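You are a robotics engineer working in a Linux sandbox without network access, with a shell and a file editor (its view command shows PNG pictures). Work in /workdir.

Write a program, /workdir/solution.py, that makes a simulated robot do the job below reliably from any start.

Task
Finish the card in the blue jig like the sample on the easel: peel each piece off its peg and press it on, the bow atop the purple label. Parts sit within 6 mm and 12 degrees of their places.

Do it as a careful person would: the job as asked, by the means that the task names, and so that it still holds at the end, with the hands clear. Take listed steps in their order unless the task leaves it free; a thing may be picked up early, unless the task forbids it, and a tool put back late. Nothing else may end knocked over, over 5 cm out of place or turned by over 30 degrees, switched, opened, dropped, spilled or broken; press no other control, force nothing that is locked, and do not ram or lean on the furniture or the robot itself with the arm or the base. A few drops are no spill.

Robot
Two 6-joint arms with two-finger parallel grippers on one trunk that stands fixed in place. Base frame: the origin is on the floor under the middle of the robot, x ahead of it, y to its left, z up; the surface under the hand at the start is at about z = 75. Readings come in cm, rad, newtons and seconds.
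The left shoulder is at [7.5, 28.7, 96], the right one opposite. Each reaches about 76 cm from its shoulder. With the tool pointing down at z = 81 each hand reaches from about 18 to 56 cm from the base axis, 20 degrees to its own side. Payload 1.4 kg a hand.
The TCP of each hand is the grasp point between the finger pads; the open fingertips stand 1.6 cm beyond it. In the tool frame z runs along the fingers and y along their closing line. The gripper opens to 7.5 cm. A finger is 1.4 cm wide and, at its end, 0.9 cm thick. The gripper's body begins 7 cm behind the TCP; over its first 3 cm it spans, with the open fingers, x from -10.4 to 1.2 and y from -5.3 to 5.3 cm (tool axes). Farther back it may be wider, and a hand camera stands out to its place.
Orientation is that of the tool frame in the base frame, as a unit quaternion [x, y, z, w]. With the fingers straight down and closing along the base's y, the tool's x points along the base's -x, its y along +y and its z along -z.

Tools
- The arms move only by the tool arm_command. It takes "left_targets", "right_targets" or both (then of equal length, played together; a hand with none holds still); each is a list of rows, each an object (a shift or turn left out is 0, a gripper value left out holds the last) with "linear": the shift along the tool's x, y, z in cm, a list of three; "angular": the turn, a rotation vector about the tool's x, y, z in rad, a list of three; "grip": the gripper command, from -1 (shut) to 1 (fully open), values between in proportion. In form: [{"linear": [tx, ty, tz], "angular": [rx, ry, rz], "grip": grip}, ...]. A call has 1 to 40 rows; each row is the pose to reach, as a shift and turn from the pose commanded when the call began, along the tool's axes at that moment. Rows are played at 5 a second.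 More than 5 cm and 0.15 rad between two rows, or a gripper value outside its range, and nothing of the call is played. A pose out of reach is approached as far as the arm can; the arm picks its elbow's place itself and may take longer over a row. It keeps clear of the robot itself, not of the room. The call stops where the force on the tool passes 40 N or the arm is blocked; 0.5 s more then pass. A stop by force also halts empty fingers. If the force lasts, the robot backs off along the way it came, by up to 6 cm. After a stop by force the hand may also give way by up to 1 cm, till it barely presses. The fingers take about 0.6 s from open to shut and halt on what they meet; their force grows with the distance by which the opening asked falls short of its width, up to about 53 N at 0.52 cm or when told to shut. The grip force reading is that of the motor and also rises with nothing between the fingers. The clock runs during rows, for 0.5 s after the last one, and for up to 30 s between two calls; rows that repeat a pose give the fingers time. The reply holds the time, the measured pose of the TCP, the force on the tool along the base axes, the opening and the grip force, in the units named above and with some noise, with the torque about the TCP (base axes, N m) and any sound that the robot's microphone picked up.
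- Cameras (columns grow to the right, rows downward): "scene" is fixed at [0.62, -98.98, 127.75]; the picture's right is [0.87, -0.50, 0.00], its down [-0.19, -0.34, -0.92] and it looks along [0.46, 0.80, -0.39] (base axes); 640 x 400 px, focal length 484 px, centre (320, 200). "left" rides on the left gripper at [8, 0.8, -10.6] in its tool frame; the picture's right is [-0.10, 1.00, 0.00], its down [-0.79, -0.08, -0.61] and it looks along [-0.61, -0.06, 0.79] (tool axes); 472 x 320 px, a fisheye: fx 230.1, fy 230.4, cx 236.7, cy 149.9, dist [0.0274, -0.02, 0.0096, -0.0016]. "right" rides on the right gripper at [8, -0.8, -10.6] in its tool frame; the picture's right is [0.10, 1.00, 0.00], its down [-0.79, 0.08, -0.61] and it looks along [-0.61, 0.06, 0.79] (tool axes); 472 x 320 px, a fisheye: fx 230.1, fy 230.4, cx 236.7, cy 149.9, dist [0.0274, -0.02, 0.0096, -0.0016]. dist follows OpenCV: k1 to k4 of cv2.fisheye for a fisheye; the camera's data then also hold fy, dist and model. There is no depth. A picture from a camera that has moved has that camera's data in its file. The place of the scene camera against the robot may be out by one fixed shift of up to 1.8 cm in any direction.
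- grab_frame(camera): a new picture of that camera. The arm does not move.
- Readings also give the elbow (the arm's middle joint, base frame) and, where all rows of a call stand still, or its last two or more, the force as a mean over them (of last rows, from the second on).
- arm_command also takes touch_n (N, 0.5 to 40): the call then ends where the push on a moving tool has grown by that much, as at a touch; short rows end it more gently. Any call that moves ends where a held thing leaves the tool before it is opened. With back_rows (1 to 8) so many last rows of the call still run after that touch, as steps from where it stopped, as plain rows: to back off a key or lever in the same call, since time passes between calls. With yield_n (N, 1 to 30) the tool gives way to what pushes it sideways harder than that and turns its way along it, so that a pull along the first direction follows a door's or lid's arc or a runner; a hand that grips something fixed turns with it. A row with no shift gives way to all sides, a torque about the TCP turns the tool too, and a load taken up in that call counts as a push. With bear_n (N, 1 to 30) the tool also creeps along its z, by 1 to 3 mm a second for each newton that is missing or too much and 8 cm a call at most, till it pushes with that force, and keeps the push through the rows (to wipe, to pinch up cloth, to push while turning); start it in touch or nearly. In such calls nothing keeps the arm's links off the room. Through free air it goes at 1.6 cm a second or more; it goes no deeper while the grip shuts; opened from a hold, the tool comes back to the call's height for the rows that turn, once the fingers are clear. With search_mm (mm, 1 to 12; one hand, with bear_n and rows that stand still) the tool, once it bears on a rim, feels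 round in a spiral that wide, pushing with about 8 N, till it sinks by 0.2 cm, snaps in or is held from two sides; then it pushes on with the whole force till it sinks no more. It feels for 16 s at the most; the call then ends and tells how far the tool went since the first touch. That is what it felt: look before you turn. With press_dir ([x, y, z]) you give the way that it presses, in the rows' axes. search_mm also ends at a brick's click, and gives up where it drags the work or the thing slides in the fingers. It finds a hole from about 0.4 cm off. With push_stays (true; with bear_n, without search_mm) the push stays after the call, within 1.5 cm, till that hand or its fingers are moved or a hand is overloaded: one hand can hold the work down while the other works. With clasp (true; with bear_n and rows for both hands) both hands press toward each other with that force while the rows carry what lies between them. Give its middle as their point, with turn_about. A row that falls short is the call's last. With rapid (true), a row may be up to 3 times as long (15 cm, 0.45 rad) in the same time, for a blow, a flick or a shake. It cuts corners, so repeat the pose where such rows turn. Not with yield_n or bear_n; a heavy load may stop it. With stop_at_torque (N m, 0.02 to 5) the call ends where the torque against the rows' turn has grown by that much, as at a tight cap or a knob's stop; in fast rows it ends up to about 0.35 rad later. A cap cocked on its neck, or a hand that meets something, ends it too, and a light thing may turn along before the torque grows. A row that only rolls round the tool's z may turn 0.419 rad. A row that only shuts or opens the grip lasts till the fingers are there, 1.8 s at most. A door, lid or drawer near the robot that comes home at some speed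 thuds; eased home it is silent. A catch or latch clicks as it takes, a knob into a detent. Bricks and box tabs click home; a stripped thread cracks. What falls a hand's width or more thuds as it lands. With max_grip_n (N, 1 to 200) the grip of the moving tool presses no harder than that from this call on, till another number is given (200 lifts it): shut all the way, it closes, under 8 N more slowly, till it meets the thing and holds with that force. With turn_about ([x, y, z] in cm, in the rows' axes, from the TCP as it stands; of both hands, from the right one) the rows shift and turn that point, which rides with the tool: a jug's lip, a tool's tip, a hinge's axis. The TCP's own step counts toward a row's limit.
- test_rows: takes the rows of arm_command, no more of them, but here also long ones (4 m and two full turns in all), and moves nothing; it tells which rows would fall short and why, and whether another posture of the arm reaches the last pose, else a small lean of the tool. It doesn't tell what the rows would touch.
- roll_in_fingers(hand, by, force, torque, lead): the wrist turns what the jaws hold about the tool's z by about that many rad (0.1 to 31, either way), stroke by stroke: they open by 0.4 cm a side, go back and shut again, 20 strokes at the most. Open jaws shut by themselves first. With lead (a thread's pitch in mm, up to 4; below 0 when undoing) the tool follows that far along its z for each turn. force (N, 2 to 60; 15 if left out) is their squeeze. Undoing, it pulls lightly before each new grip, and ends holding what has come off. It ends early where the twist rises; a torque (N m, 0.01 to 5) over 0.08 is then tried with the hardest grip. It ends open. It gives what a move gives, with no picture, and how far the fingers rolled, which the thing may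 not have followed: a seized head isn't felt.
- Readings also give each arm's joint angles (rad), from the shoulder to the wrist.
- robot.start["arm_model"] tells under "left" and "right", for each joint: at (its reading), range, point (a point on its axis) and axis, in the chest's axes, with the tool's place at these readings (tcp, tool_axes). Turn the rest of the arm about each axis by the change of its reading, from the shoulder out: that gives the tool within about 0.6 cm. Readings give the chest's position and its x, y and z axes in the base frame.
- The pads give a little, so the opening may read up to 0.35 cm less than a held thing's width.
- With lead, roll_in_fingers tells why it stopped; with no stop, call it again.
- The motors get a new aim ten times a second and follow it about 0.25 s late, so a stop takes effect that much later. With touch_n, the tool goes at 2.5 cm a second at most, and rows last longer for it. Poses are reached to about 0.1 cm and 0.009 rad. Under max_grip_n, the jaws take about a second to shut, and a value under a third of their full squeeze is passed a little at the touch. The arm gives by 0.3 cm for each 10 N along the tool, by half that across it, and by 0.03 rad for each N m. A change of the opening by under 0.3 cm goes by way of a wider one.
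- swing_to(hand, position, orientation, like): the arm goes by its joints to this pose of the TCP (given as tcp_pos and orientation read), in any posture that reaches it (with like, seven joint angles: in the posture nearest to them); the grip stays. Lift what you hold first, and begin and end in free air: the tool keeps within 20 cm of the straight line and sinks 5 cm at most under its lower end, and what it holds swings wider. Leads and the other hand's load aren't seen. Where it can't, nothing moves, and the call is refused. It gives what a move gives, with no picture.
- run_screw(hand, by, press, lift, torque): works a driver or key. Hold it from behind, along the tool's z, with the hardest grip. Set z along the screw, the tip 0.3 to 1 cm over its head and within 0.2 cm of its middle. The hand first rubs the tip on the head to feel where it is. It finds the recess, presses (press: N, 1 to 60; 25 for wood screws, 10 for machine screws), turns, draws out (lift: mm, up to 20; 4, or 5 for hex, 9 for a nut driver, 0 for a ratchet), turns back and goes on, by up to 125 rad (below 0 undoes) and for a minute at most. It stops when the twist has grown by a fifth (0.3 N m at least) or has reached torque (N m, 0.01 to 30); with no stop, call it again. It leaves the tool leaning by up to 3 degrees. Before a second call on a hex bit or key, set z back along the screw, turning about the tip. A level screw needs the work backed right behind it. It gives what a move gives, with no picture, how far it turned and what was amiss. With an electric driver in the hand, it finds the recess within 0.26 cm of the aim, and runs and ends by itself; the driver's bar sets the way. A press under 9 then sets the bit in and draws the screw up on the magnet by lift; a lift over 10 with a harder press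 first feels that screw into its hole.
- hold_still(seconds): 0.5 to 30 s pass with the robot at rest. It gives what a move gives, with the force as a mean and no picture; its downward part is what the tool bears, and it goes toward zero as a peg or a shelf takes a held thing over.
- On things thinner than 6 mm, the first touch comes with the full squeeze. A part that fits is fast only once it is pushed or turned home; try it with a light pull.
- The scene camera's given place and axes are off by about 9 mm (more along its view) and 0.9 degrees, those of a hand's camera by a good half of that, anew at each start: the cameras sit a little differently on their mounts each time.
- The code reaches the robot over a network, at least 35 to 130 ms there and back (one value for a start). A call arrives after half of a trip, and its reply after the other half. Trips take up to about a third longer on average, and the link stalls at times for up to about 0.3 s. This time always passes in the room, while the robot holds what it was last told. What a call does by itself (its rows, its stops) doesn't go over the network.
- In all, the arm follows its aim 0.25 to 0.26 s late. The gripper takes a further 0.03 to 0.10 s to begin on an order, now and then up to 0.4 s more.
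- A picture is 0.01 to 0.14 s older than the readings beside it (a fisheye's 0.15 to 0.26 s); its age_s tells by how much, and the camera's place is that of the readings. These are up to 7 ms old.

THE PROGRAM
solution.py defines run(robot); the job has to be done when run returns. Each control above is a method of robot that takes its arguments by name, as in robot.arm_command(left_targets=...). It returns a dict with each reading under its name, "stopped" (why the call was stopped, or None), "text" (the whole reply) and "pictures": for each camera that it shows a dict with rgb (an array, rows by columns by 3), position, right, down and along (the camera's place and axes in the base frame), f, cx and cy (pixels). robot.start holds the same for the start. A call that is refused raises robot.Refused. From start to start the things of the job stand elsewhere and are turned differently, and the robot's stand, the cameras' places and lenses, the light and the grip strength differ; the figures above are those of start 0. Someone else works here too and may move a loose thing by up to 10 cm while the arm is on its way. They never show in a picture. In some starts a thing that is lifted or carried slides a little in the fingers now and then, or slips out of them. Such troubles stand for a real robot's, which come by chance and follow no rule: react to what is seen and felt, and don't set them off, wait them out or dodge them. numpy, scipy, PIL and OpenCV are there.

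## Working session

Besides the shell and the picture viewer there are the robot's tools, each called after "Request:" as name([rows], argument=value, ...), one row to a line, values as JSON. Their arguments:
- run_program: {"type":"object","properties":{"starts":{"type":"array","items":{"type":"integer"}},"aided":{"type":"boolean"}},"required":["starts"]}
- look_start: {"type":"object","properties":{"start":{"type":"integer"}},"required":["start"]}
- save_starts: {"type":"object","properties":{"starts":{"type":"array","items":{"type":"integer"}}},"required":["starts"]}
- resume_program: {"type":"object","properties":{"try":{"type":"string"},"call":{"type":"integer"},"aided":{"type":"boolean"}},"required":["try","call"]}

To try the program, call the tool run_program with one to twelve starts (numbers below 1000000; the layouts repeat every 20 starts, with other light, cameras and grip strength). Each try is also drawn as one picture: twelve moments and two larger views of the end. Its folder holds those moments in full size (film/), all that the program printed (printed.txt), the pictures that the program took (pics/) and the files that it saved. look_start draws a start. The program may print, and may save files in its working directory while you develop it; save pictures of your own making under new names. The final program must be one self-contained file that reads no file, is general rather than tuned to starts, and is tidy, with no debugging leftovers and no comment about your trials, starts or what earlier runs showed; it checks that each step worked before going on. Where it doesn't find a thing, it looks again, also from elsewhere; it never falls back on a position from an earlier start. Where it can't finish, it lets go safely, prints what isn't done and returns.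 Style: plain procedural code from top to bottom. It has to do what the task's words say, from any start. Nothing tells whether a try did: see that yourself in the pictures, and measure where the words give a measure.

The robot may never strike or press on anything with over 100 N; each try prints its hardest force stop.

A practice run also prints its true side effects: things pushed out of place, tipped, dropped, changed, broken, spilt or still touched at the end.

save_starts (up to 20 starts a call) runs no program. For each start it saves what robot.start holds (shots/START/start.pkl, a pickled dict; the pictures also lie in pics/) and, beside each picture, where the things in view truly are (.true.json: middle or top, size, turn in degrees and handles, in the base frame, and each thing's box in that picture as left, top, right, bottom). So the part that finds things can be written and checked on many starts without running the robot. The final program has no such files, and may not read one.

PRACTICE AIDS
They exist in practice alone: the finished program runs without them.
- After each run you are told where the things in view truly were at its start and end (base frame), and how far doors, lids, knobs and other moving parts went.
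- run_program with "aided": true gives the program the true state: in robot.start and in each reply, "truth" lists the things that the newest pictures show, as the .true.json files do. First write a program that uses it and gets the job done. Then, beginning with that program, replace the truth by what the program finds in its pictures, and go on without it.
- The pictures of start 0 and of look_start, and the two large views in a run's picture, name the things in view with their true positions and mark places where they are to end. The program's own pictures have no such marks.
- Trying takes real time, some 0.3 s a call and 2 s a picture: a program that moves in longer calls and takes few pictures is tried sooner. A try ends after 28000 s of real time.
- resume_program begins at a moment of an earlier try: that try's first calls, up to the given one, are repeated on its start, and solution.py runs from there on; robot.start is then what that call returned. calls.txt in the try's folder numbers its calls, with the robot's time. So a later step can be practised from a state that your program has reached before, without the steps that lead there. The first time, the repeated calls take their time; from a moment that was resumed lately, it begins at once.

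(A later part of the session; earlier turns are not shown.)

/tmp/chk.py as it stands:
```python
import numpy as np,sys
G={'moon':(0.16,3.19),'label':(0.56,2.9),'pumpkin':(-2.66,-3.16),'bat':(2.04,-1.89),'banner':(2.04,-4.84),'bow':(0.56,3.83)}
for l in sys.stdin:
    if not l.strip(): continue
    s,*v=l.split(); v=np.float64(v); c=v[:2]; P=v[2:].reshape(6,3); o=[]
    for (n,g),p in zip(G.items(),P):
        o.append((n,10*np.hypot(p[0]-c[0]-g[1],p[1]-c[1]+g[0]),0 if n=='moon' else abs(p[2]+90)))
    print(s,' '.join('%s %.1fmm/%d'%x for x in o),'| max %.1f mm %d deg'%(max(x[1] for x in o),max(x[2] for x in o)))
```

View /workdir/runs/069_start215/film.png

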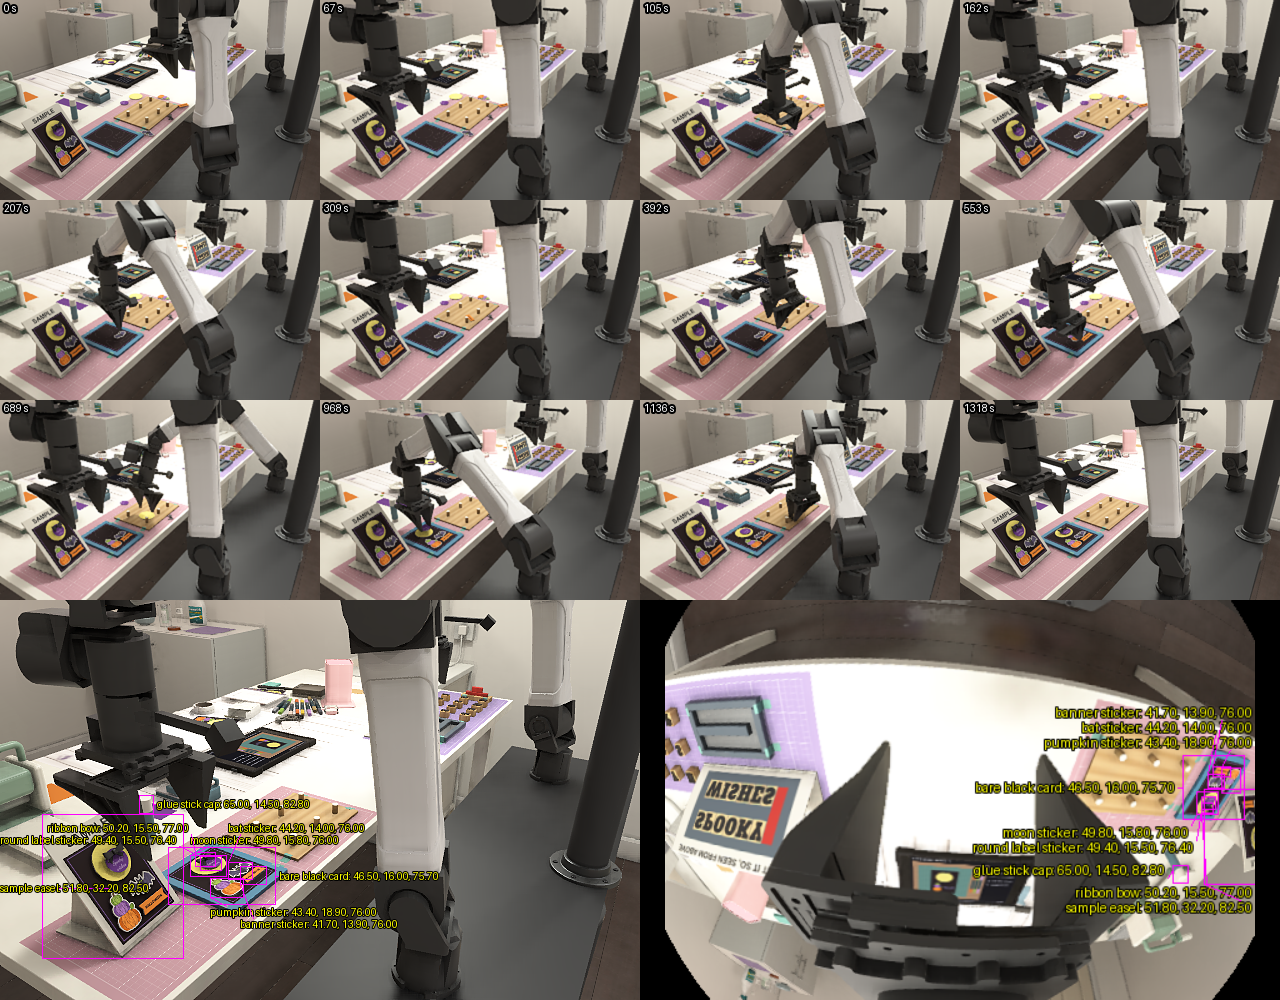

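Request:
run_program(starts=[300,302,304,306,308,310,312,314,316,318], aided=false)

```text
start 300: the program ran to its end; ended at 1004 s after 472 calls; force stops 0; side effects: none; picture: runs/070_start300/film.png
truly, at the start (base frame, cm): moon sticker middle [34.2, -12.7, 75.8], turned -134.0 degrees; round label sticker middle [37.0, 6.2, 75.2], turned -177.0 degrees; pumpkin sticker middle [23.4, -18.6, 75.2], turned -50.0 degrees; bat sticker middle [25.8, -5.7, 75.8], turned 173.0 degrees; banner sticker middle [28.9, 10.4, 76.0], turned -11.0 degrees; ribbon bow middle [40.5, -3.1, 75.4], turned 134.0 degrees; glue stick cap middle [45.0, 14.5, 82.8], turned 90.0 degrees; bare black card middle [26.5, 16.0, 75.7], turned -90.0 degrees; glue stick middle [45.0, 14.5, 79.0], turned 90.0 degrees; punch lever middle [52.8, -3.5, 80.4], turned to -0.0 degrees (shut 0.0, open 17.0); sample easel middle [39.2, 34.0, 82.5], turned -76.0 degrees; circle punch middle [53.0, -3.5, 77.3], turned 90.0 degrees; purple card strip middle [57.0, 5.5, 75.0], turned 93.0 degrees; tablet middle [56.5, -32.4, 75.8], turned 90.0 degrees; burnisher middle [63.0, -17.1, 75.2], turned 90.0 degrees; button dish middle [65.5, -6.0, 76.2], turned 90.0 degrees
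truly, at the end (base frame, cm): moon sticker middle [29.8, 15.8, 76.0], turned 10.0 degrees; round label sticker middle [29.3, 15.4, 76.4], turned -91.0 degrees; pumpkin sticker middle [23.4, 18.5, 76.0], turned -87.0 degrees; bat sticker middle [24.6, 14.0, 76.0], turned -89.0 degrees; banner sticker middle [21.6, 13.8, 76.0], turned -89.0 degrees; ribbon bow middle [30.3, 15.4, 77.0], turned -91.0 degrees; sample easel middle [39.2, 34.0, 82.5], turned -76.0 degrees; glue stick cap middle [45.0, 14.5, 82.8], turned 90.0 degrees; bare black card middle [26.5, 16.0, 75.7], turned -90.0 degrees; glue stick middle [45.0, 14.5, 79.0], turned 90.0 degrees; tablet middle [56.5, -32.4, 75.8], turned 90.0 degrees; bare acrylic block middle [59.9, -52.1, 75.9], turned 130.0 degrees; press crank middle [71.0, 35.9, 88.2], turned to 0.0 degrees (shut 0.0, open 1440.0); punch lever middle [52.8, -3.5, 80.4], turned to -0.0 degrees (shut 0.0, open 17.0); embossing press middle [71.0, 26.0, 83.4], turned 90.0 degrees; steel roller middle [71.0, 26.0, 80.5], turned to 0.0 degrees (shut -10.0, open 1100.0)
truly, parts that move: punch lever turns from 0 (shut) to 17 (open) degrees: -0 at the start, -0 to -0 on the way, -0 at the end; press crank turns from 0 (shut) to 1440 (open) degrees: 0 at the start, 0 to 0 on the way, 0 at the end; steel roller turns from -10 (shut) to 1100 (open) degrees: 0 at the start, 0 to 0 on the way, 0 at the end; tablet power key slides from 0 (shut) to 2 (open) mm: -0 at the start, -0 to -0 on the way, -0 at the end
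All six pieces are pressed on in their places.

start 302: the program ran to its end; ended at 1811 s after 779 calls; force stops 0; side effects: none; picture: runs/070_start302/film.png
truly, at the start (base frame, cm): moon sticker middle [44.8, 19.1, 76.0], turned -88.0 degrees; round label sticker middle [27.9, -3.0, 75.7], turned -57.0 degrees; pumpkin sticker middle [37.4, -1.1, 75.8], turned 16.0 degrees; bat sticker middle [30.5, 16.1, 75.7], turned -144.0 degrees; banner sticker middle [28.0, -9.6, 75.2], turned -170.0 degrees; ribbon bow middle [29.7, 10.5, 76.0], turned 22.0 degrees; bare black card middle [36.5, 26.0, 75.7], turned -90.0 degrees; sample easel middle [42.4, 41.5, 82.5], turned -91.0 degrees; glue stick cap middle [55.0, 24.5, 82.8], turned 90.0 degrees; glue stick middle [55.0, 24.5, 79.0], turned 90.0 degrees; punch lever middle [62.8, 6.5, 80.4], turned to -0.0 degrees (shut 0.0, open 17.0); circle punch middle [63.0, 6.5, 77.3], turned 90.0 degrees; purple card strip middle [67.0, 15.5, 75.0], turned 93.0 degrees
truly, at the end (base frame, cm): moon sticker middle [39.7, 25.7, 76.0], turned -168.0 degrees; round label sticker middle [39.4, 25.5, 76.4], turned -91.0 degrees; pumpkin sticker middle [33.4, 28.5, 76.0], turned -89.0 degrees; bat sticker middle [34.5, 23.8, 76.0], turned -91.0 degrees; banner sticker middle [31.5, 23.9, 76.0], turned -89.0 degrees; ribbon bow middle [31.9, 3.2, 76.0], turned -8.0 degrees; sample easel middle [42.4, 41.5, 82.5], turned -91.0 degrees; bare black card middle [36.5, 26.0, 75.7], turned -90.0 degrees; glue stick cap middle [55.0, 24.5, 82.8], turned 90.0 degrees; glue stick middle [55.0, 24.5, 79.0], turned 90.0 degrees; tablet middle [66.5, -22.4, 75.8], turned 90.0 degrees; bare acrylic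 block middle [69.9, -42.1, 75.9], turned 130.0 degrees
truly, parts that move: punch lever turns from 0 (shut) to 17 (open) degrees: -0 at the start, -0 to -0 on the way, -0 at the end; press crank turns from 0 (shut) to 1440 (open) degrees: 0 at the start, 0 to 0 on the way, 0 at the end; steel roller turns from -10 (shut) to 1100 (open) degrees: 0 at the start, 0 to 0 on the way, 0 at the end; tablet power key slides from 0 (shut) to 2 (open) mm: -0 at the start, -0 to -0 on the way, -0 at the end
Not done: bow

start 304: the program ran to its end; ended at 900 s after 419 calls; force stops 0; side effects: none; picture: runs/070_start304/film.png
truly, at the start (base frame, cm): moon sticker middle [37.4, 6.5, 75.9], turned 126.0 degrees; round label sticker middle [23.3, -19.9, 75.2], turned -171.0 degrees; pumpkin sticker middle [40.9, -13.3, 75.6], turned 159.0 degrees; bat sticker middle [38.8, -0.7, 75.8], turned 179.0 degrees; banner sticker middle [22.5, 1.1, 75.5], turned -102.0 degrees; ribbon bow middle [25.7, -10.4, 76.0], turned 62.0 degrees; bare black card middle [31.5, 16.0, 75.7], turned -90.0 degrees; glue stick cap middle [50.0, 14.5, 82.8], turned 90.0 degrees; glue stick middle [50.0, 14.5, 79.0], turned 90.0 degrees; sample easel middle [32.4, 36.1, 82.5], turned -97.0 degrees; punch lever middle [57.8, -3.5, 80.4], turned to -0.0 degrees (shut 0.0, open 17.0); circle punch middle [58.0, -3.5, 77.3], turned 90.0 degrees; purple card strip middle [62.0, 5.5, 75.0], turned 93.0 degrees; burnisher middle [68.0, -17.0, 75.2], turned 90.0 degrees; tablet middle [61.5, -32.4, 75.8], turned 90.0 degrees; button dish middle [70.5, -6.0, 76.2], turned 90.0 degrees
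truly, at the end (base frame, cm): moon sticker middle [34.8, 15.8, 76.0], turned -174.0 degrees; round label sticker middle [34.2, 15.5, 76.4], turned -89.0 degrees; pumpkin sticker middle [28.1, 18.5, 76.0], turned -88.0 degrees; bat sticker middle [29.3, 14.1, 76.0], turned -91.0 degrees; banner sticker middle [26.6, 13.9, 76.0], turned -89.0 degrees; ribbon bow middle [35.2, 15.5, 77.0], turned -88.0 degrees; sample easel middle [32.4, 36.1, 82.5], turned -97.0 degrees; bare black card middle [31.4, 16.1, 75.7], turned -90.0 degrees; glue stick cap middle [50.0, 14.5, 82.8], turned 90.0 degrees; glue stick middle [50.0, 14.5, 79.0], turned 90.0 degrees; tablet middle [61.5, -32.4, 75.8], turned 90.0 degrees; bare acrylic block middle [64.9, -52.1, 75.9], turned 130.0 degrees
truly, parts that move: punch lever turns from 0 (shut) to 17 (open) degrees: -0 at the start, -0 to -0 on the way, -0 at the end; press crank turns from 0 (shut) to 1440 (open) degrees: 0 at the start, 0 to 0 on the way, 0 at the end; tablet power key slides from 0 (shut) to 2 (open) mm: -0 at the start, -0 to -0 on the way, -0 at the end
All six pieces are pressed on in their places.

start 306: the program ran to its end; ended at 906 s after 419 calls; force stops 0; side effects: none; picture: runs/070_start306/film.png
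truly, at the start (base frame, cm): moon sticker middle [45.1, -6.4, 75.2], turned 82.0 degrees; round label sticker middle [43.4, -25.0, 75.2], turned 114.0 degrees; pumpkin sticker middle [27.9, -28.1, 75.6], turned -13.0 degrees; bat sticker middle [21.6, -1.7, 75.7], turned -152.0 degrees; banner sticker middle [35.7, -5.9, 75.8], turned -171.0 degrees; ribbon bow middle [30.8, -15.9, 76.0], turned -66.0 degrees; bare black card middle [31.5, 6.0, 75.7], turned -90.0 degrees; sample easel middle [28.6, 25.0, 82.5], turned -93.0 degrees; glue stick cap middle [50.0, 4.5, 82.8], turned 90.0 degrees; glue stick middle [50.0, 4.5, 79.0], turned 90.0 degrees; punch lever middle [57.8, -13.5, 80.4], turned to -0.0 degrees (shut 0.0, open 17.0); circle punch middle [58.0, -13.5, 77.3], turned 90.0 degrees; tablet middle [61.5, -42.4, 75.8], turned 90.0 degrees; purple card strip middle [62.0, -4.5, 75.0], turned 93.0 degrees; burnisher middle [68.0, -27.1, 75.2], turned 90.0 degrees
truly, at the end (base frame, cm): moon sticker middle [34.7, 5.7, 76.0], turned -18.0 degrees; round label sticker middle [34.4, 5.4, 76.4], turned -88.0 degrees; pumpkin sticker middle [28.4, 8.5, 76.0], turned -89.0 degrees; bat sticker middle [29.6, 3.8, 76.0], turned -89.0 degrees; banner sticker middle [26.6, 3.7, 76.0], turned -90.0 degrees; ribbon bow middle [35.1, 5.2, 77.0], turned -86.0 degrees; sample easel middle [28.6, 25.0, 82.5], turned -93.0 degrees; tablet middle [61.5, -42.4, 75.8], turned 90.0 degrees; bare black card middle [31.5, 6.0, 75.7], turned -90.0 degrees; punch lever middle [57.8, -13.5, 80.4], turned to -0.0 degrees (shut 0.0, open 17.0); circle punch middle [58.0, -13.5, 77.3], turned 90.0 degrees; glue stick cap middle [50.0, 4.5, 82.8], turned 90.0 degrees; glue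 stick middle [50.0, 4.5, 79.0], turned 90.0 degrees; burnisher middle [68.0, -27.1, 75.2], turned 90.0 degrees
truly, parts that move: punch lever turns from 0 (shut) to 17 (open) degrees: -0 at the start, -0 to -0 on the way, -0 at the end; press crank turns from 0 (shut) to 1440 (open) degrees: 0 at the start, 0 to 0 on the way, 0 at the end; tablet power key slides from 0 (shut) to 2 (open) mm: -0 at the start, -0 to -0 on the way, -0 at the end; steel roller turns from -10 (shut) to 1100 (open) degrees: 0 at the start, 0 to 0 on the way, 0 at the end
All six pieces are pressed on in their places.

start 308: the program ran to its end; ended at 1119 s after 516 calls; force stops 0; side effects: none; picture: runs/070_start308/film.png
truly, at the start (base frame, cm): moon sticker middle [44.1, -12.1, 75.7], turned 85.0 degrees; round label sticker middle [37.8, -0.7, 75.6], turned -111.0 degrees; pumpkin sticker middle [56.8, -11.7, 75.5], turned -89.0 degrees; bat sticker middle [48.9, 12.6, 75.9], turned -129.0 degrees; banner sticker middle [59.3, 3.4, 75.2], turned 63.0 degrees; ribbon bow middle [48.1, 6.2, 76.0], turned -36.0 degrees; bare black card middle [46.5, 21.0, 75.7], turned -90.0 degrees; sample easel middle [45.8, 40.1, 82.5], turned -92.0 degrees; glue stick cap middle [65.0, 19.5, 82.8], turned 90.0 degrees; glue stick middle [65.0, 19.5, 79.0], turned 90.0 degrees; punch lever middle [72.8, 1.5, 80.4], turned to -0.0 degrees (shut 0.0, open 17.0); circle punch middle [73.0, 1.5, 77.3], turned 90.0 degrees
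truly, at the end (base frame, cm): moon sticker middle [49.3, 20.8, 76.0], turned 127.0 degrees; round label sticker middle [49.3, 20.4, 76.4], turned -89.0 degrees; pumpkin sticker middle [43.3, 23.4, 76.0], turned -90.0 degrees; bat sticker middle [44.3, 18.9, 76.0], turned -90.0 degrees; banner sticker middle [41.6, 19.0, 76.0], turned -89.0 degrees; ribbon bow middle [50.1, 20.6, 77.0], turned -90.0 degrees; sample easel middle [45.8, 40.1, 82.5], turned -92.0 degrees; bare black card middle [46.5, 21.0, 75.7], turned -90.0 degrees; glue stick cap middle [65.0, 19.5, 82.8], turned 90.0 degrees; glue stick middle [65.0, 19.5, 79.0], turned 90.0 degrees
truly, parts that move: punch lever turns from 0 (shut) to 17 (open) degrees: -0 at the start, -0 to -0 on the way, -0 at the end; press crank turns from 0 (shut) to 1440 (open) degrees: 0 at the start, 0 to 0 on the way, 0 at the end; tablet power key slides from 0 (shut) to 2 (open) mm: -0 at the start, -0 to -0 on the way, -0 at the end; steel roller turns from -10 (shut) to 1100 (open) degrees: 0 at the start, 0 to 0 on the way, 0 at the end
All six pieces are pressed on in their places.

start 310: the program ran to its end; ended at 941 s after 447 calls; force stops 0; side effects: none; picture: runs/070_start310/film.png
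truly, at the start (base frame, cm): moon sticker middle [38.5, 10.4, 76.0], turned -3.0 degrees; round label sticker middle [21.7, 2.6, 75.2], turned -123.0 degrees; pumpkin sticker middle [30.7, -14.1, 75.8], turned -136.0 degrees; bat sticker middle [38.6, -19.7, 75.2], turned -89.0 degrees; banner sticker middle [42.9, -1.3, 75.2], turned -150.0 degrees; ribbon bow middle [40.3, -7.6, 75.8], turned 131.0 degrees; bare black card middle [31.5, 16.0, 75.7], turned -90.0 degrees; glue stick cap middle [50.0, 14.5, 82.8], turned 90.0 degrees; sample easel middle [40.5, 32.8, 82.5], turned -109.0 degrees; glue stick middle [50.0, 14.5, 79.0], turned 90.0 degrees; punch lever middle [57.8, -3.5, 80.4], turned to -0.0 degrees (shut 0.0, open 17.0); circle punch middle [58.0, -3.5, 77.3], turned 90.0 degrees; purple card strip middle [62.0, 5.5, 75.0], turned 93.0 degrees; tablet middle [61.5, -32.4, 75.8], turned 90.0 degrees; burnisher middle [68.0, -17.0, 75.2], turned 90.0 degrees; button dish middle [70.5, -6.0, 76.2], turned 90.0 degrees
truly, at the end (base frame, cm): moon sticker middle [34.7, 16.0, 76.0], turned -3.0 degrees; round label sticker middle [34.5, 15.4, 76.4], turned -91.0 degrees; pumpkin sticker middle [28.3, 18.7, 76.0], turned -90.0 degrees; bat sticker middle [29.5, 14.0, 76.0], turned -90.0 degrees; banner sticker middle [26.6, 14.0, 76.0], turned -92.0 degrees; ribbon bow middle [35.3, 15.5, 77.0], turned -89.0 degrees; sample easel middle [40.5, 32.8, 82.5], turned -109.0 degrees; bare black card middle [31.4, 16.1, 75.7], turned -90.0 degrees; glue stick cap middle [50.0, 14.5, 82.8], turned 90.0 degrees; glue stick middle [50.0, 14.5, 79.0], turned 90.0 degrees; tablet middle [61.5, -32.4, 75.8], turned 90.0 degrees; bare acrylic block middle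 [64.9, -52.1, 75.9], turned 130.0 degrees
truly, parts that move: punch lever turns from 0 (shut) to 17 (open) degrees: -0 at the start, -0 to -0 on the way, -0 at the end; press crank turns from 0 (shut) to 1440 (open) degrees: 0 at the start, 0 to 0 on the way, 0 at the end; tablet power key slides from 0 (shut) to 2 (open) mm: -0 at the start, -0 to -0 on the way, -0 at the end
All six pieces are pressed on in their places.

start 312: the program ran to its end; ended at 1053 s after 499 calls; force stops 0; side effects: none; picture: runs/070_start312/film.png
truly, at the start (base frame, cm): moon sticker middle [33.1, 2.1, 75.7], turned 14.0 degrees; round label sticker middle [52.7, 2.6, 75.2], turned 123.0 degrees; pumpkin sticker middle [41.4, -19.8, 75.2], turned -177.0 degrees; bat sticker middle [52.7, -4.3, 75.2], turned 135.0 degrees; banner sticker middle [38.6, 8.6, 75.8], turned 19.0 degrees; ribbon bow middle [40.2, -4.1, 76.0], turned -89.0 degrees; bare black card middle [41.5, 16.0, 75.7], turned -90.0 degrees; glue stick cap middle [60.0, 14.5, 82.8], turned 90.0 degrees; sample easel middle [51.1, 32.9, 82.5], turned -124.0 degrees; glue stick middle [60.0, 14.5, 79.0], turned 90.0 degrees; punch lever middle [67.8, -3.5, 80.4], turned to -0.0 degrees (shut 0.0, open 17.0); circle punch middle [68.0, -3.5, 77.3], turned 90.0 degrees
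truly, at the end (base frame, cm): moon sticker middle [44.6, 16.0, 76.0], turned -73.0 degrees; round label sticker middle [44.5, 15.6, 76.4], turned -91.0 degrees; pumpkin sticker middle [38.3, 18.7, 76.0], turned -90.0 degrees; bat sticker middle [39.4, 14.0, 76.0], turned -90.0 degrees; banner sticker middle [36.8, 13.9, 76.0], turned -89.0 degrees; ribbon bow middle [45.0, 15.4, 77.0], turned -89.0 degrees; sample easel middle [51.1, 32.9, 82.5], turned -124.0 degrees; bare black card middle [41.4, 16.1, 75.7], turned -90.0 degrees; glue stick cap middle [60.0, 14.5, 82.8], turned 90.0 degrees; glue stick middle [60.0, 14.5, 79.0], turned 90.0 degrees
truly, parts that move: punch lever turns from 0 (shut) to 17 (open) degrees: -0 at the start, -0 to -0 on the way, -0 at the end; press crank turns from 0 (shut) to 1440 (open) degrees: 0 at the start, 0 to 0 on the way, 0 at the end; steel roller turns from -10 (shut) to 1100 (open) degrees: 0 at the start, 0 to 0 on the way, 0 at the end; tablet power key slides from 0 (shut) to 2 (open) mm: -0 at the start, -0 to -0 on the way, -0 at the end
All six pieces are pressed on in their places.

start 314: the program ran to its end; ended at 863 s after 392 calls; force stops 0; side effects: none; picture: runs/070_start314/film.png
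truly, at the start (base frame, cm): moon sticker middle [43.6, 0.6, 75.2], turned -123.0 degrees; round label sticker middle [27.8, 0.0, 75.8], turned -150.0 degrees; pumpkin sticker middle [22.2, -15.5, 75.6], turned 36.0 degrees; bat sticker middle [42.0, -16.6, 75.2], turned -78.0 degrees; banner sticker middle [26.5, -7.4, 75.8], turned -170.0 degrees; ribbon bow middle [34.4, -4.8, 76.0], turned -17.0 degrees; bare black card middle [31.5, 11.0, 75.7], turned -90.0 degrees; glue stick cap middle [50.0, 9.5, 82.8], turned 90.0 degrees; sample easel middle [40.2, 26.3, 82.5], turned -111.0 degrees; glue stick middle [50.0, 9.5, 79.0], turned 90.0 degrees; punch lever middle [57.8, -8.5, 80.4], turned to -0.0 degrees (shut 0.0, open 17.0); circle punch middle [58.0, -8.5, 77.3], turned 90.0 degrees; tablet middle [61.5, -37.4, 75.8], turned 90.0 degrees; burnisher middle [68.0, -22.1, 75.2], turned 90.0 degrees; purple card strip middle [62.0, 0.5, 75.0], turned 93.0 degrees; button dish middle [70.5, -11.0, 76.2], turned 90.0 degrees
truly, at the end (base frame, cm): moon sticker middle [34.7, 10.9, 76.0], turned -43.0 degrees; round label sticker middle [34.5, 10.4, 76.4], turned -89.0 degrees; pumpkin sticker middle [28.3, 13.6, 76.0], turned -89.0 degrees; bat sticker middle [29.5, 9.1, 76.0], turned -90.0 degrees; banner sticker middle [26.6, 9.0, 76.0], turned -90.0 degrees; ribbon bow middle [35.1, 10.4, 77.0], turned -91.0 degrees; sample easel middle [40.2, 26.3, 82.5], turned -111.0 degrees; bare black card middle [31.5, 11.0, 75.7], turned -90.0 degrees; glue stick cap middle [50.0, 9.5, 82.8], turned 90.0 degrees; tablet middle [61.5, -37.4, 75.8], turned 90.0 degrees; glue stick middle [50.0, 9.5, 79.0], turned 90.0 degrees; punch lever middle [57.8, -8.5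, 80.4], turned to -0.0 degrees (shut 0.0, open 17.0); circle punch middle [58.0, -8.5, 77.3], turned 90.0 degrees; bare acrylic block middle [64.9, -57.1, 75.9], turned 130.0 degrees
truly, parts that move: punch lever turns from 0 (shut) to 17 (open) degrees: -0 at the start, -0 to -0 on the way, -0 at the end; press crank turns from 0 (shut) to 1440 (open) degrees: 0 at the start, 0 to 0 on the way, 0 at the end; tablet power key slides from 0 (shut) to 2 (open) mm: -0 at the start, -0 to -0 on the way, -0 at the end
All six pieces are pressed on in their places.

start 316: the program ran to its end; ended at 1178 s after 536 calls; force stops 0; side effects: none; picture: runs/070_start316/film.png
truly, at the start (base frame, cm): moon sticker middle [60.3, -7.5, 75.2], turned 83.0 degrees; round label sticker middle [42.5, 4.8, 75.8], turned -137.0 degrees; pumpkin sticker middle [53.1, 11.3, 76.0], turned -9.0 degrees; bat sticker middle [38.3, -19.8, 75.2], turned -6.0 degrees; banner sticker middle [53.8, -16.1, 75.8], turned -167.0 degrees; ribbon bow middle [35.6, -6.7, 75.4], turned 70.0 degrees; bare black card middle [46.5, 16.0, 75.7], turned -90.0 degrees; sample easel middle [44.7, 35.7, 82.5], turned -105.0 degrees; glue stick cap middle [65.0, 14.5, 82.8], turned 90.0 degrees; glue stick middle [65.0, 14.5, 79.0], turned 90.0 degrees
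truly, at the end (base frame, cm): moon sticker middle [50.0, 15.8, 76.0], turned -124.0 degrees; round label sticker middle [49.5, 15.4, 76.4], turned -89.0 degrees; pumpkin sticker middle [43.3, 18.7, 76.0], turned -90.0 degrees; bat sticker middle [44.4, 14.0, 76.0], turned -91.0 degrees; banner sticker middle [41.6, 14.0, 76.0], turned -90.0 degrees; ribbon bow middle [50.3, 15.4, 77.0], turned -90.0 degrees; sample easel middle [44.7, 35.7, 82.5], turned -105.0 degrees; bare black card middle [46.5, 16.0, 75.7], turned -90.0 degrees; glue stick cap middle [65.0, 14.5, 82.8], turned 90.0 degrees
truly, parts that move: punch lever turns from 0 (shut) to 17 (open) degrees: -0 at the start, -0 to -0 on the way, -0 at the end; press crank turns from 0 (shut) to 1440 (open) degrees: 0 at the start, 0 to 0 on the way, 0 at the end; steel roller turns from -10 (shut) to 1100 (open) degrees: 0 at the start, 0 to 0 on the way, 0 at the end; tablet power key slides from 0 (shut) to 2 (open) mm: -0 at the start, -0 to -0 on the way, -0 at the end
All six pieces are pressed on in their places.

start 318: the program ran to its end; ended at 1038 s after 466 calls; force stops 0; side effects: none; picture: runs/070_start318/film.png
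truly, at the start (base frame, cm): moon sticker middle [48.4, -14.2, 75.2], turned 10.0 degrees; round label sticker middle [28.2, -17.4, 75.6], turned -51.0 degrees; pumpkin sticker middle [30.6, 10.3, 76.0], turned 29.0 degrees; bat sticker middle [46.9, 4.8, 75.2], turned -85.0 degrees; banner sticker middle [37.3, -19.4, 75.2], turned 0.0 degrees; ribbon bow middle [26.0, -7.9, 75.4], turned 134.0 degrees; bare black card middle [36.5, 16.0, 75.7], turned -90.0 degrees; glue stick cap middle [55.0, 14.5, 82.8], turned 90.0 degrees; sample easel middle [38.8, 32.8, 82.5], turned -91.0 degrees; glue stick middle [55.0, 14.5, 79.0], turned 90.0 degrees; punch lever middle [62.8, -3.5, 80.4], turned to -0.0 degrees (shut 0.0, open 17.0); circle punch middle [63.0, -3.5, 77.3], turned 90.0 degrees; purple card strip middle [67.0, 5.5, 75.0], turned 93.0 degrees
truly, at the end (base frame, cm): moon sticker middle [39.8, 15.9, 76.0], turned 51.0 degrees; round label sticker middle [39.4, 15.4, 76.4], turned -89.0 degrees; pumpkin sticker middle [33.3, 18.7, 76.0], turned -89.0 degrees; bat sticker middle [34.7, 14.0, 76.0], turned -90.0 degrees; banner sticker middle [31.5, 13.9, 76.0], turned -90.0 degrees; ribbon bow middle [40.0, 15.6, 77.0], turned -95.0 degrees; sample easel middle [38.8, 32.8, 82.5], turned -91.0 degrees; bare black card middle [36.5, 16.0, 75.7], turned -90.0 degrees; glue stick cap middle [55.0, 14.5, 82.8], turned 90.0 degrees; glue stick middle [55.0, 14.5, 79.0], turned 90.0 degrees; tablet middle [66.5, -32.4, 75.8], turned 90.0 degrees
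truly, parts that move: punch lever turns from 0 (shut) to 17 (open) degrees: -0 at the start, -0 to -0 on the way, -0 at the end; press crank turns from 0 (shut) to 1440 (open) degrees: 0 at the start, 0 to 0 on the way, 0 at the end; tablet power key slides from 0 (shut) to 2 (open) mm: -0 at the start, -0 to -0 on the way, -0 at the end; steel roller turns from -10 (shut) to 1100 (open) degrees: 0 at the start, 0 to 0 on the way, 0 at the end
All six pieces are pressed on in their places.
```

```bash
cd /workdir; python /tmp/chk.py <<'E'
300 26.5 16.0  29.8 15.8 10  29.3 15.4 -91  23.4 18.5 -87  24.6 14.0 -89  21.6 13.8 -89  30.3 15.4 -91
304 31.4 16.1  34.8 15.8 0  34.2 15.5 -89  28.1 18.5 -88  29.3 14.1 -91  26.6 13.9 -89  35.2 15.5 -88
306 31.5 6.0  34.7 5.7 0  34.4 5.4 -88  28.4 8.5 -89  29.6 3.8 -89  26.6 3.7 -90  35.1 5.2 -86
308 46.5 21.0  49.3 20.8 0  49.3 20.4 -89  43.3 23.4 -90  44.3 18.9 -90  41.6 19.0 -89  50.1 20.6 -90
310 31.4 16.1  34.7 16.0 0  34.5 15.4 -91  28.3 18.7 -90  29.5 14.0 -90  26.6 14.0 -92  35.3 15.5 -89
312 41.4 16.1  44.6 16.0 0  44.5 15.6 -91  38.3 18.7 -90  39.4 14.0 -90  36.8 13.9 -89  45.0 15.4 -89
314 31.5 11.0  34.7 10.9 0  34.5 10.4 -89  28.3 13.6 -89  29.5 9.1 -90  26.6 9.0 -90  35.1 10.4 -91
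316 46.5 16.0  50.0 15.8 0  49.5 15.4 -89  43.3 18.7 -90  44.4 14.0 -91  41.6 14.0 -90  50.3 15.4 -90
318 36.5 16.0  39.8 15.9 0  39.4 15.4 -89  33.3 18.7 -89  34.7 14.0 -90  31.5 13.9 -90  40.0 15.6 -95
E
ls runs/070_start302/pics | grep -c png; ls runs/070_start302/pics | grep png | tr '\n' ' ' | sed 's/.png//g; s/_left/l/g; s/_right/r/g'; cat /tmp/pm.py
```

```text
300 moon 1.2mm/0 label 1.1mm/1 pumpkin 1.7mm/3 bat 0.4mm/1 banner 1.7mm/1 bow 0.5mm/1 | max 1.7 mm 3 deg
304 moon 2.5mm/0 label 1.1mm/1 pumpkin 3.0mm/2 bat 2.1mm/1 banner 1.6mm/1 bow 0.5mm/2 | max 3.0 mm 2 deg
306 moon 1.4mm/0 label 0.4mm/2 pumpkin 1.7mm/1 bat 1.6mm/1 banner 2.7mm/0 bow 3.3mm/4 | max 3.3 mm 4 deg
308 moon 3.9mm/0 label 1.1mm/1 pumpkin 2.6mm/0 bat 3.2mm/0 banner 0.7mm/1 bow 2.8mm/0 | max 3.9 mm 1 deg
310 moon 1.3mm/0 label 2.4mm/1 pumpkin 0.8mm/0 bat 0.6mm/0 banner 0.7mm/2 bow 0.8mm/1 | max 2.4 mm 2 deg
312 moon 0.6mm/0 label 2.1mm/1 pumpkin 0.8mm/0 bat 1.3mm/0 banner 2.9mm/1 bow 2.7mm/1 | max 2.9 mm 1 deg
314 moon 0.6mm/0 label 1.1mm/1 pumpkin 0.7mm/1 bat 1.8mm/0 banner 0.7mm/0 bow 2.3mm/1 | max 2.3 mm 1 deg
316 moon 3.1mm/0 label 1.1mm/1 pumpkin 0.6mm/0 bat 2.1mm/1 banner 0.7mm/0 bow 0.5mm/0 | max 3.1 mm 1 deg
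318 moon 1.3mm/0 label 0.4mm/1 pumpkin 0.6mm/1 bat 1.0mm/0 banner 1.7mm/0 bow 3.7mm/5 | max 3.7 mm 5 deg
180
000l 000r 000_scene 003l 007l 010r 014r 019l 023l 027l 031l 035l 039l 043l 048l 052l 063l 066l 070l 079l 083l 087l 100l 104l 109l 115l 118l 122l 127r 132r 135r 146r 150r 153r 163r 166r 172l 175l 186l 189l 192l 204l 208l 211l 223l 226l 232l 235l 248l 251l 254l 263l 266l 269l 280l 283l 287l 291l 294l 305l 312l 315l 318l 321l 330l 333l 336l 349l 352l 356l 359l 369l 372l 375l 383l 387l 390l 402l 406l 410l 413l 419l 423l 427l 436l 439l 443l 446l 457l 463l 466l 471l 474l 480l 486l 489l 492l 495l 505l 508l 513r 516r 522r 527r 530r 538r 541r 546l 549l 556l 562l 565l 572r 575r 584r 587r 590r 599r 602r 606r 609r 614l 619l 623l 626l 629l 633l 638l 641l 646r 650r 656r 659r 662r 670r 673r 676r 679r 685l 690l 693l 696l 699l 704r 707r 715r 718r 721r 729r 732r 735r 738r 744l 749l 752l 755l 758l 764r 769r 772r 775r 778r 783l 789l 792l 795l 798l 801l 804l 807l 810l 813l 816l 819l 823l 826l 829l 832l 835l 838l import sys,glob,cv2,numpy as np
r=sys.argv[1]; sc=float(sys.argv[2]); cols=int(sys.argv[3]); out=[]
fs=sorted(f for f in glob.glob(f'/workdir/runs/{r}/pics/*.png') if 'scene' not in f)
for a in sys.argv[4:]:
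    lo,hi=(list(map(int,a.split('-')))*2)[:2] if '-' in a else (int(a),int(a))
    for f in fs:
        n=int(f.split('/')[-1][:3])
        if lo<=n<=hi:
            im=cv2.resize(cv2.imread(f),None,fx=sc,fy=sc,interpolation=cv2.INTER_AREA); cv2.putText(im,str(n)+f.split('_')[-1][0],(3,14),0,0.5,(0,0,255),2); out.append(im)
while len(out)%cols: out.append(0*out[0])
cv2.imwrite('/tmp/v.png',np.vstack([np.hstack(out[i:i+cols]) for i in range(0,len(out),cols)]))
```

View /workdir/runs/070_start302/film.png

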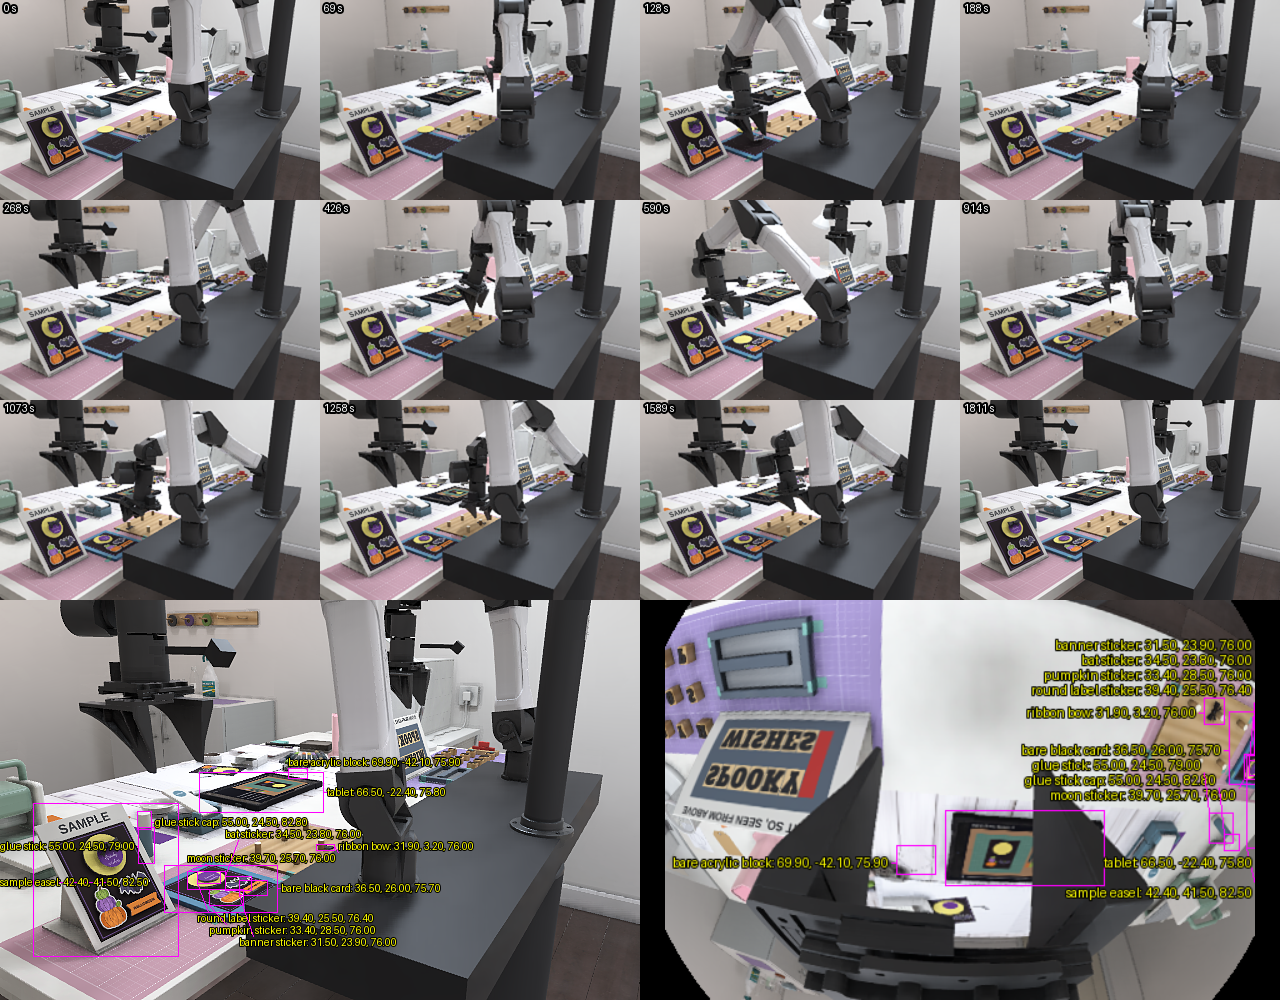

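```bash
cd /workdir; python /tmp/pm.py 070_start302 0.66 5 419-565
```

```text
(no output)
```

View /tmp/v.png

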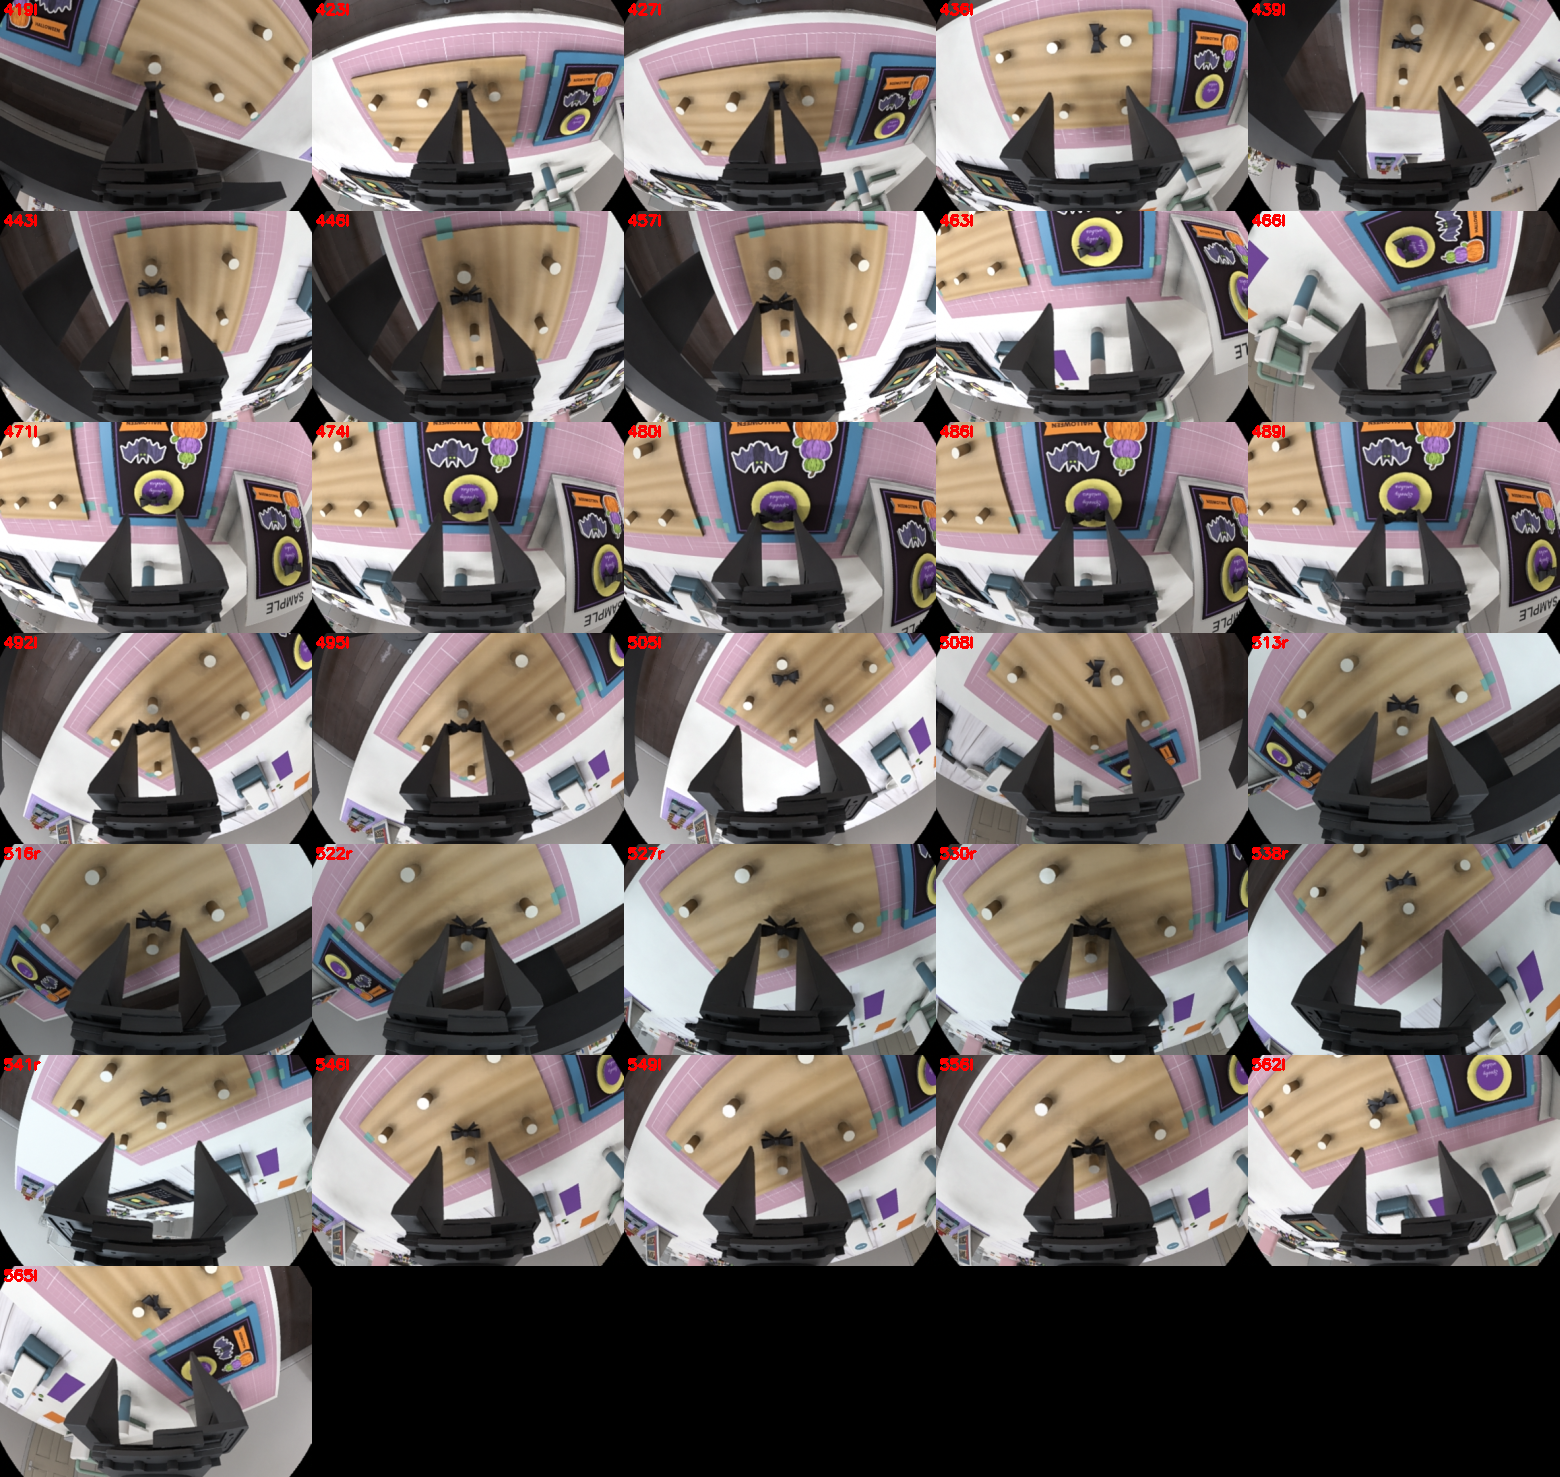

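```bash
cd /workdir; python /tmp/pm.py 070_start302 0.55 6 572-807
```

```text
(no output)
```

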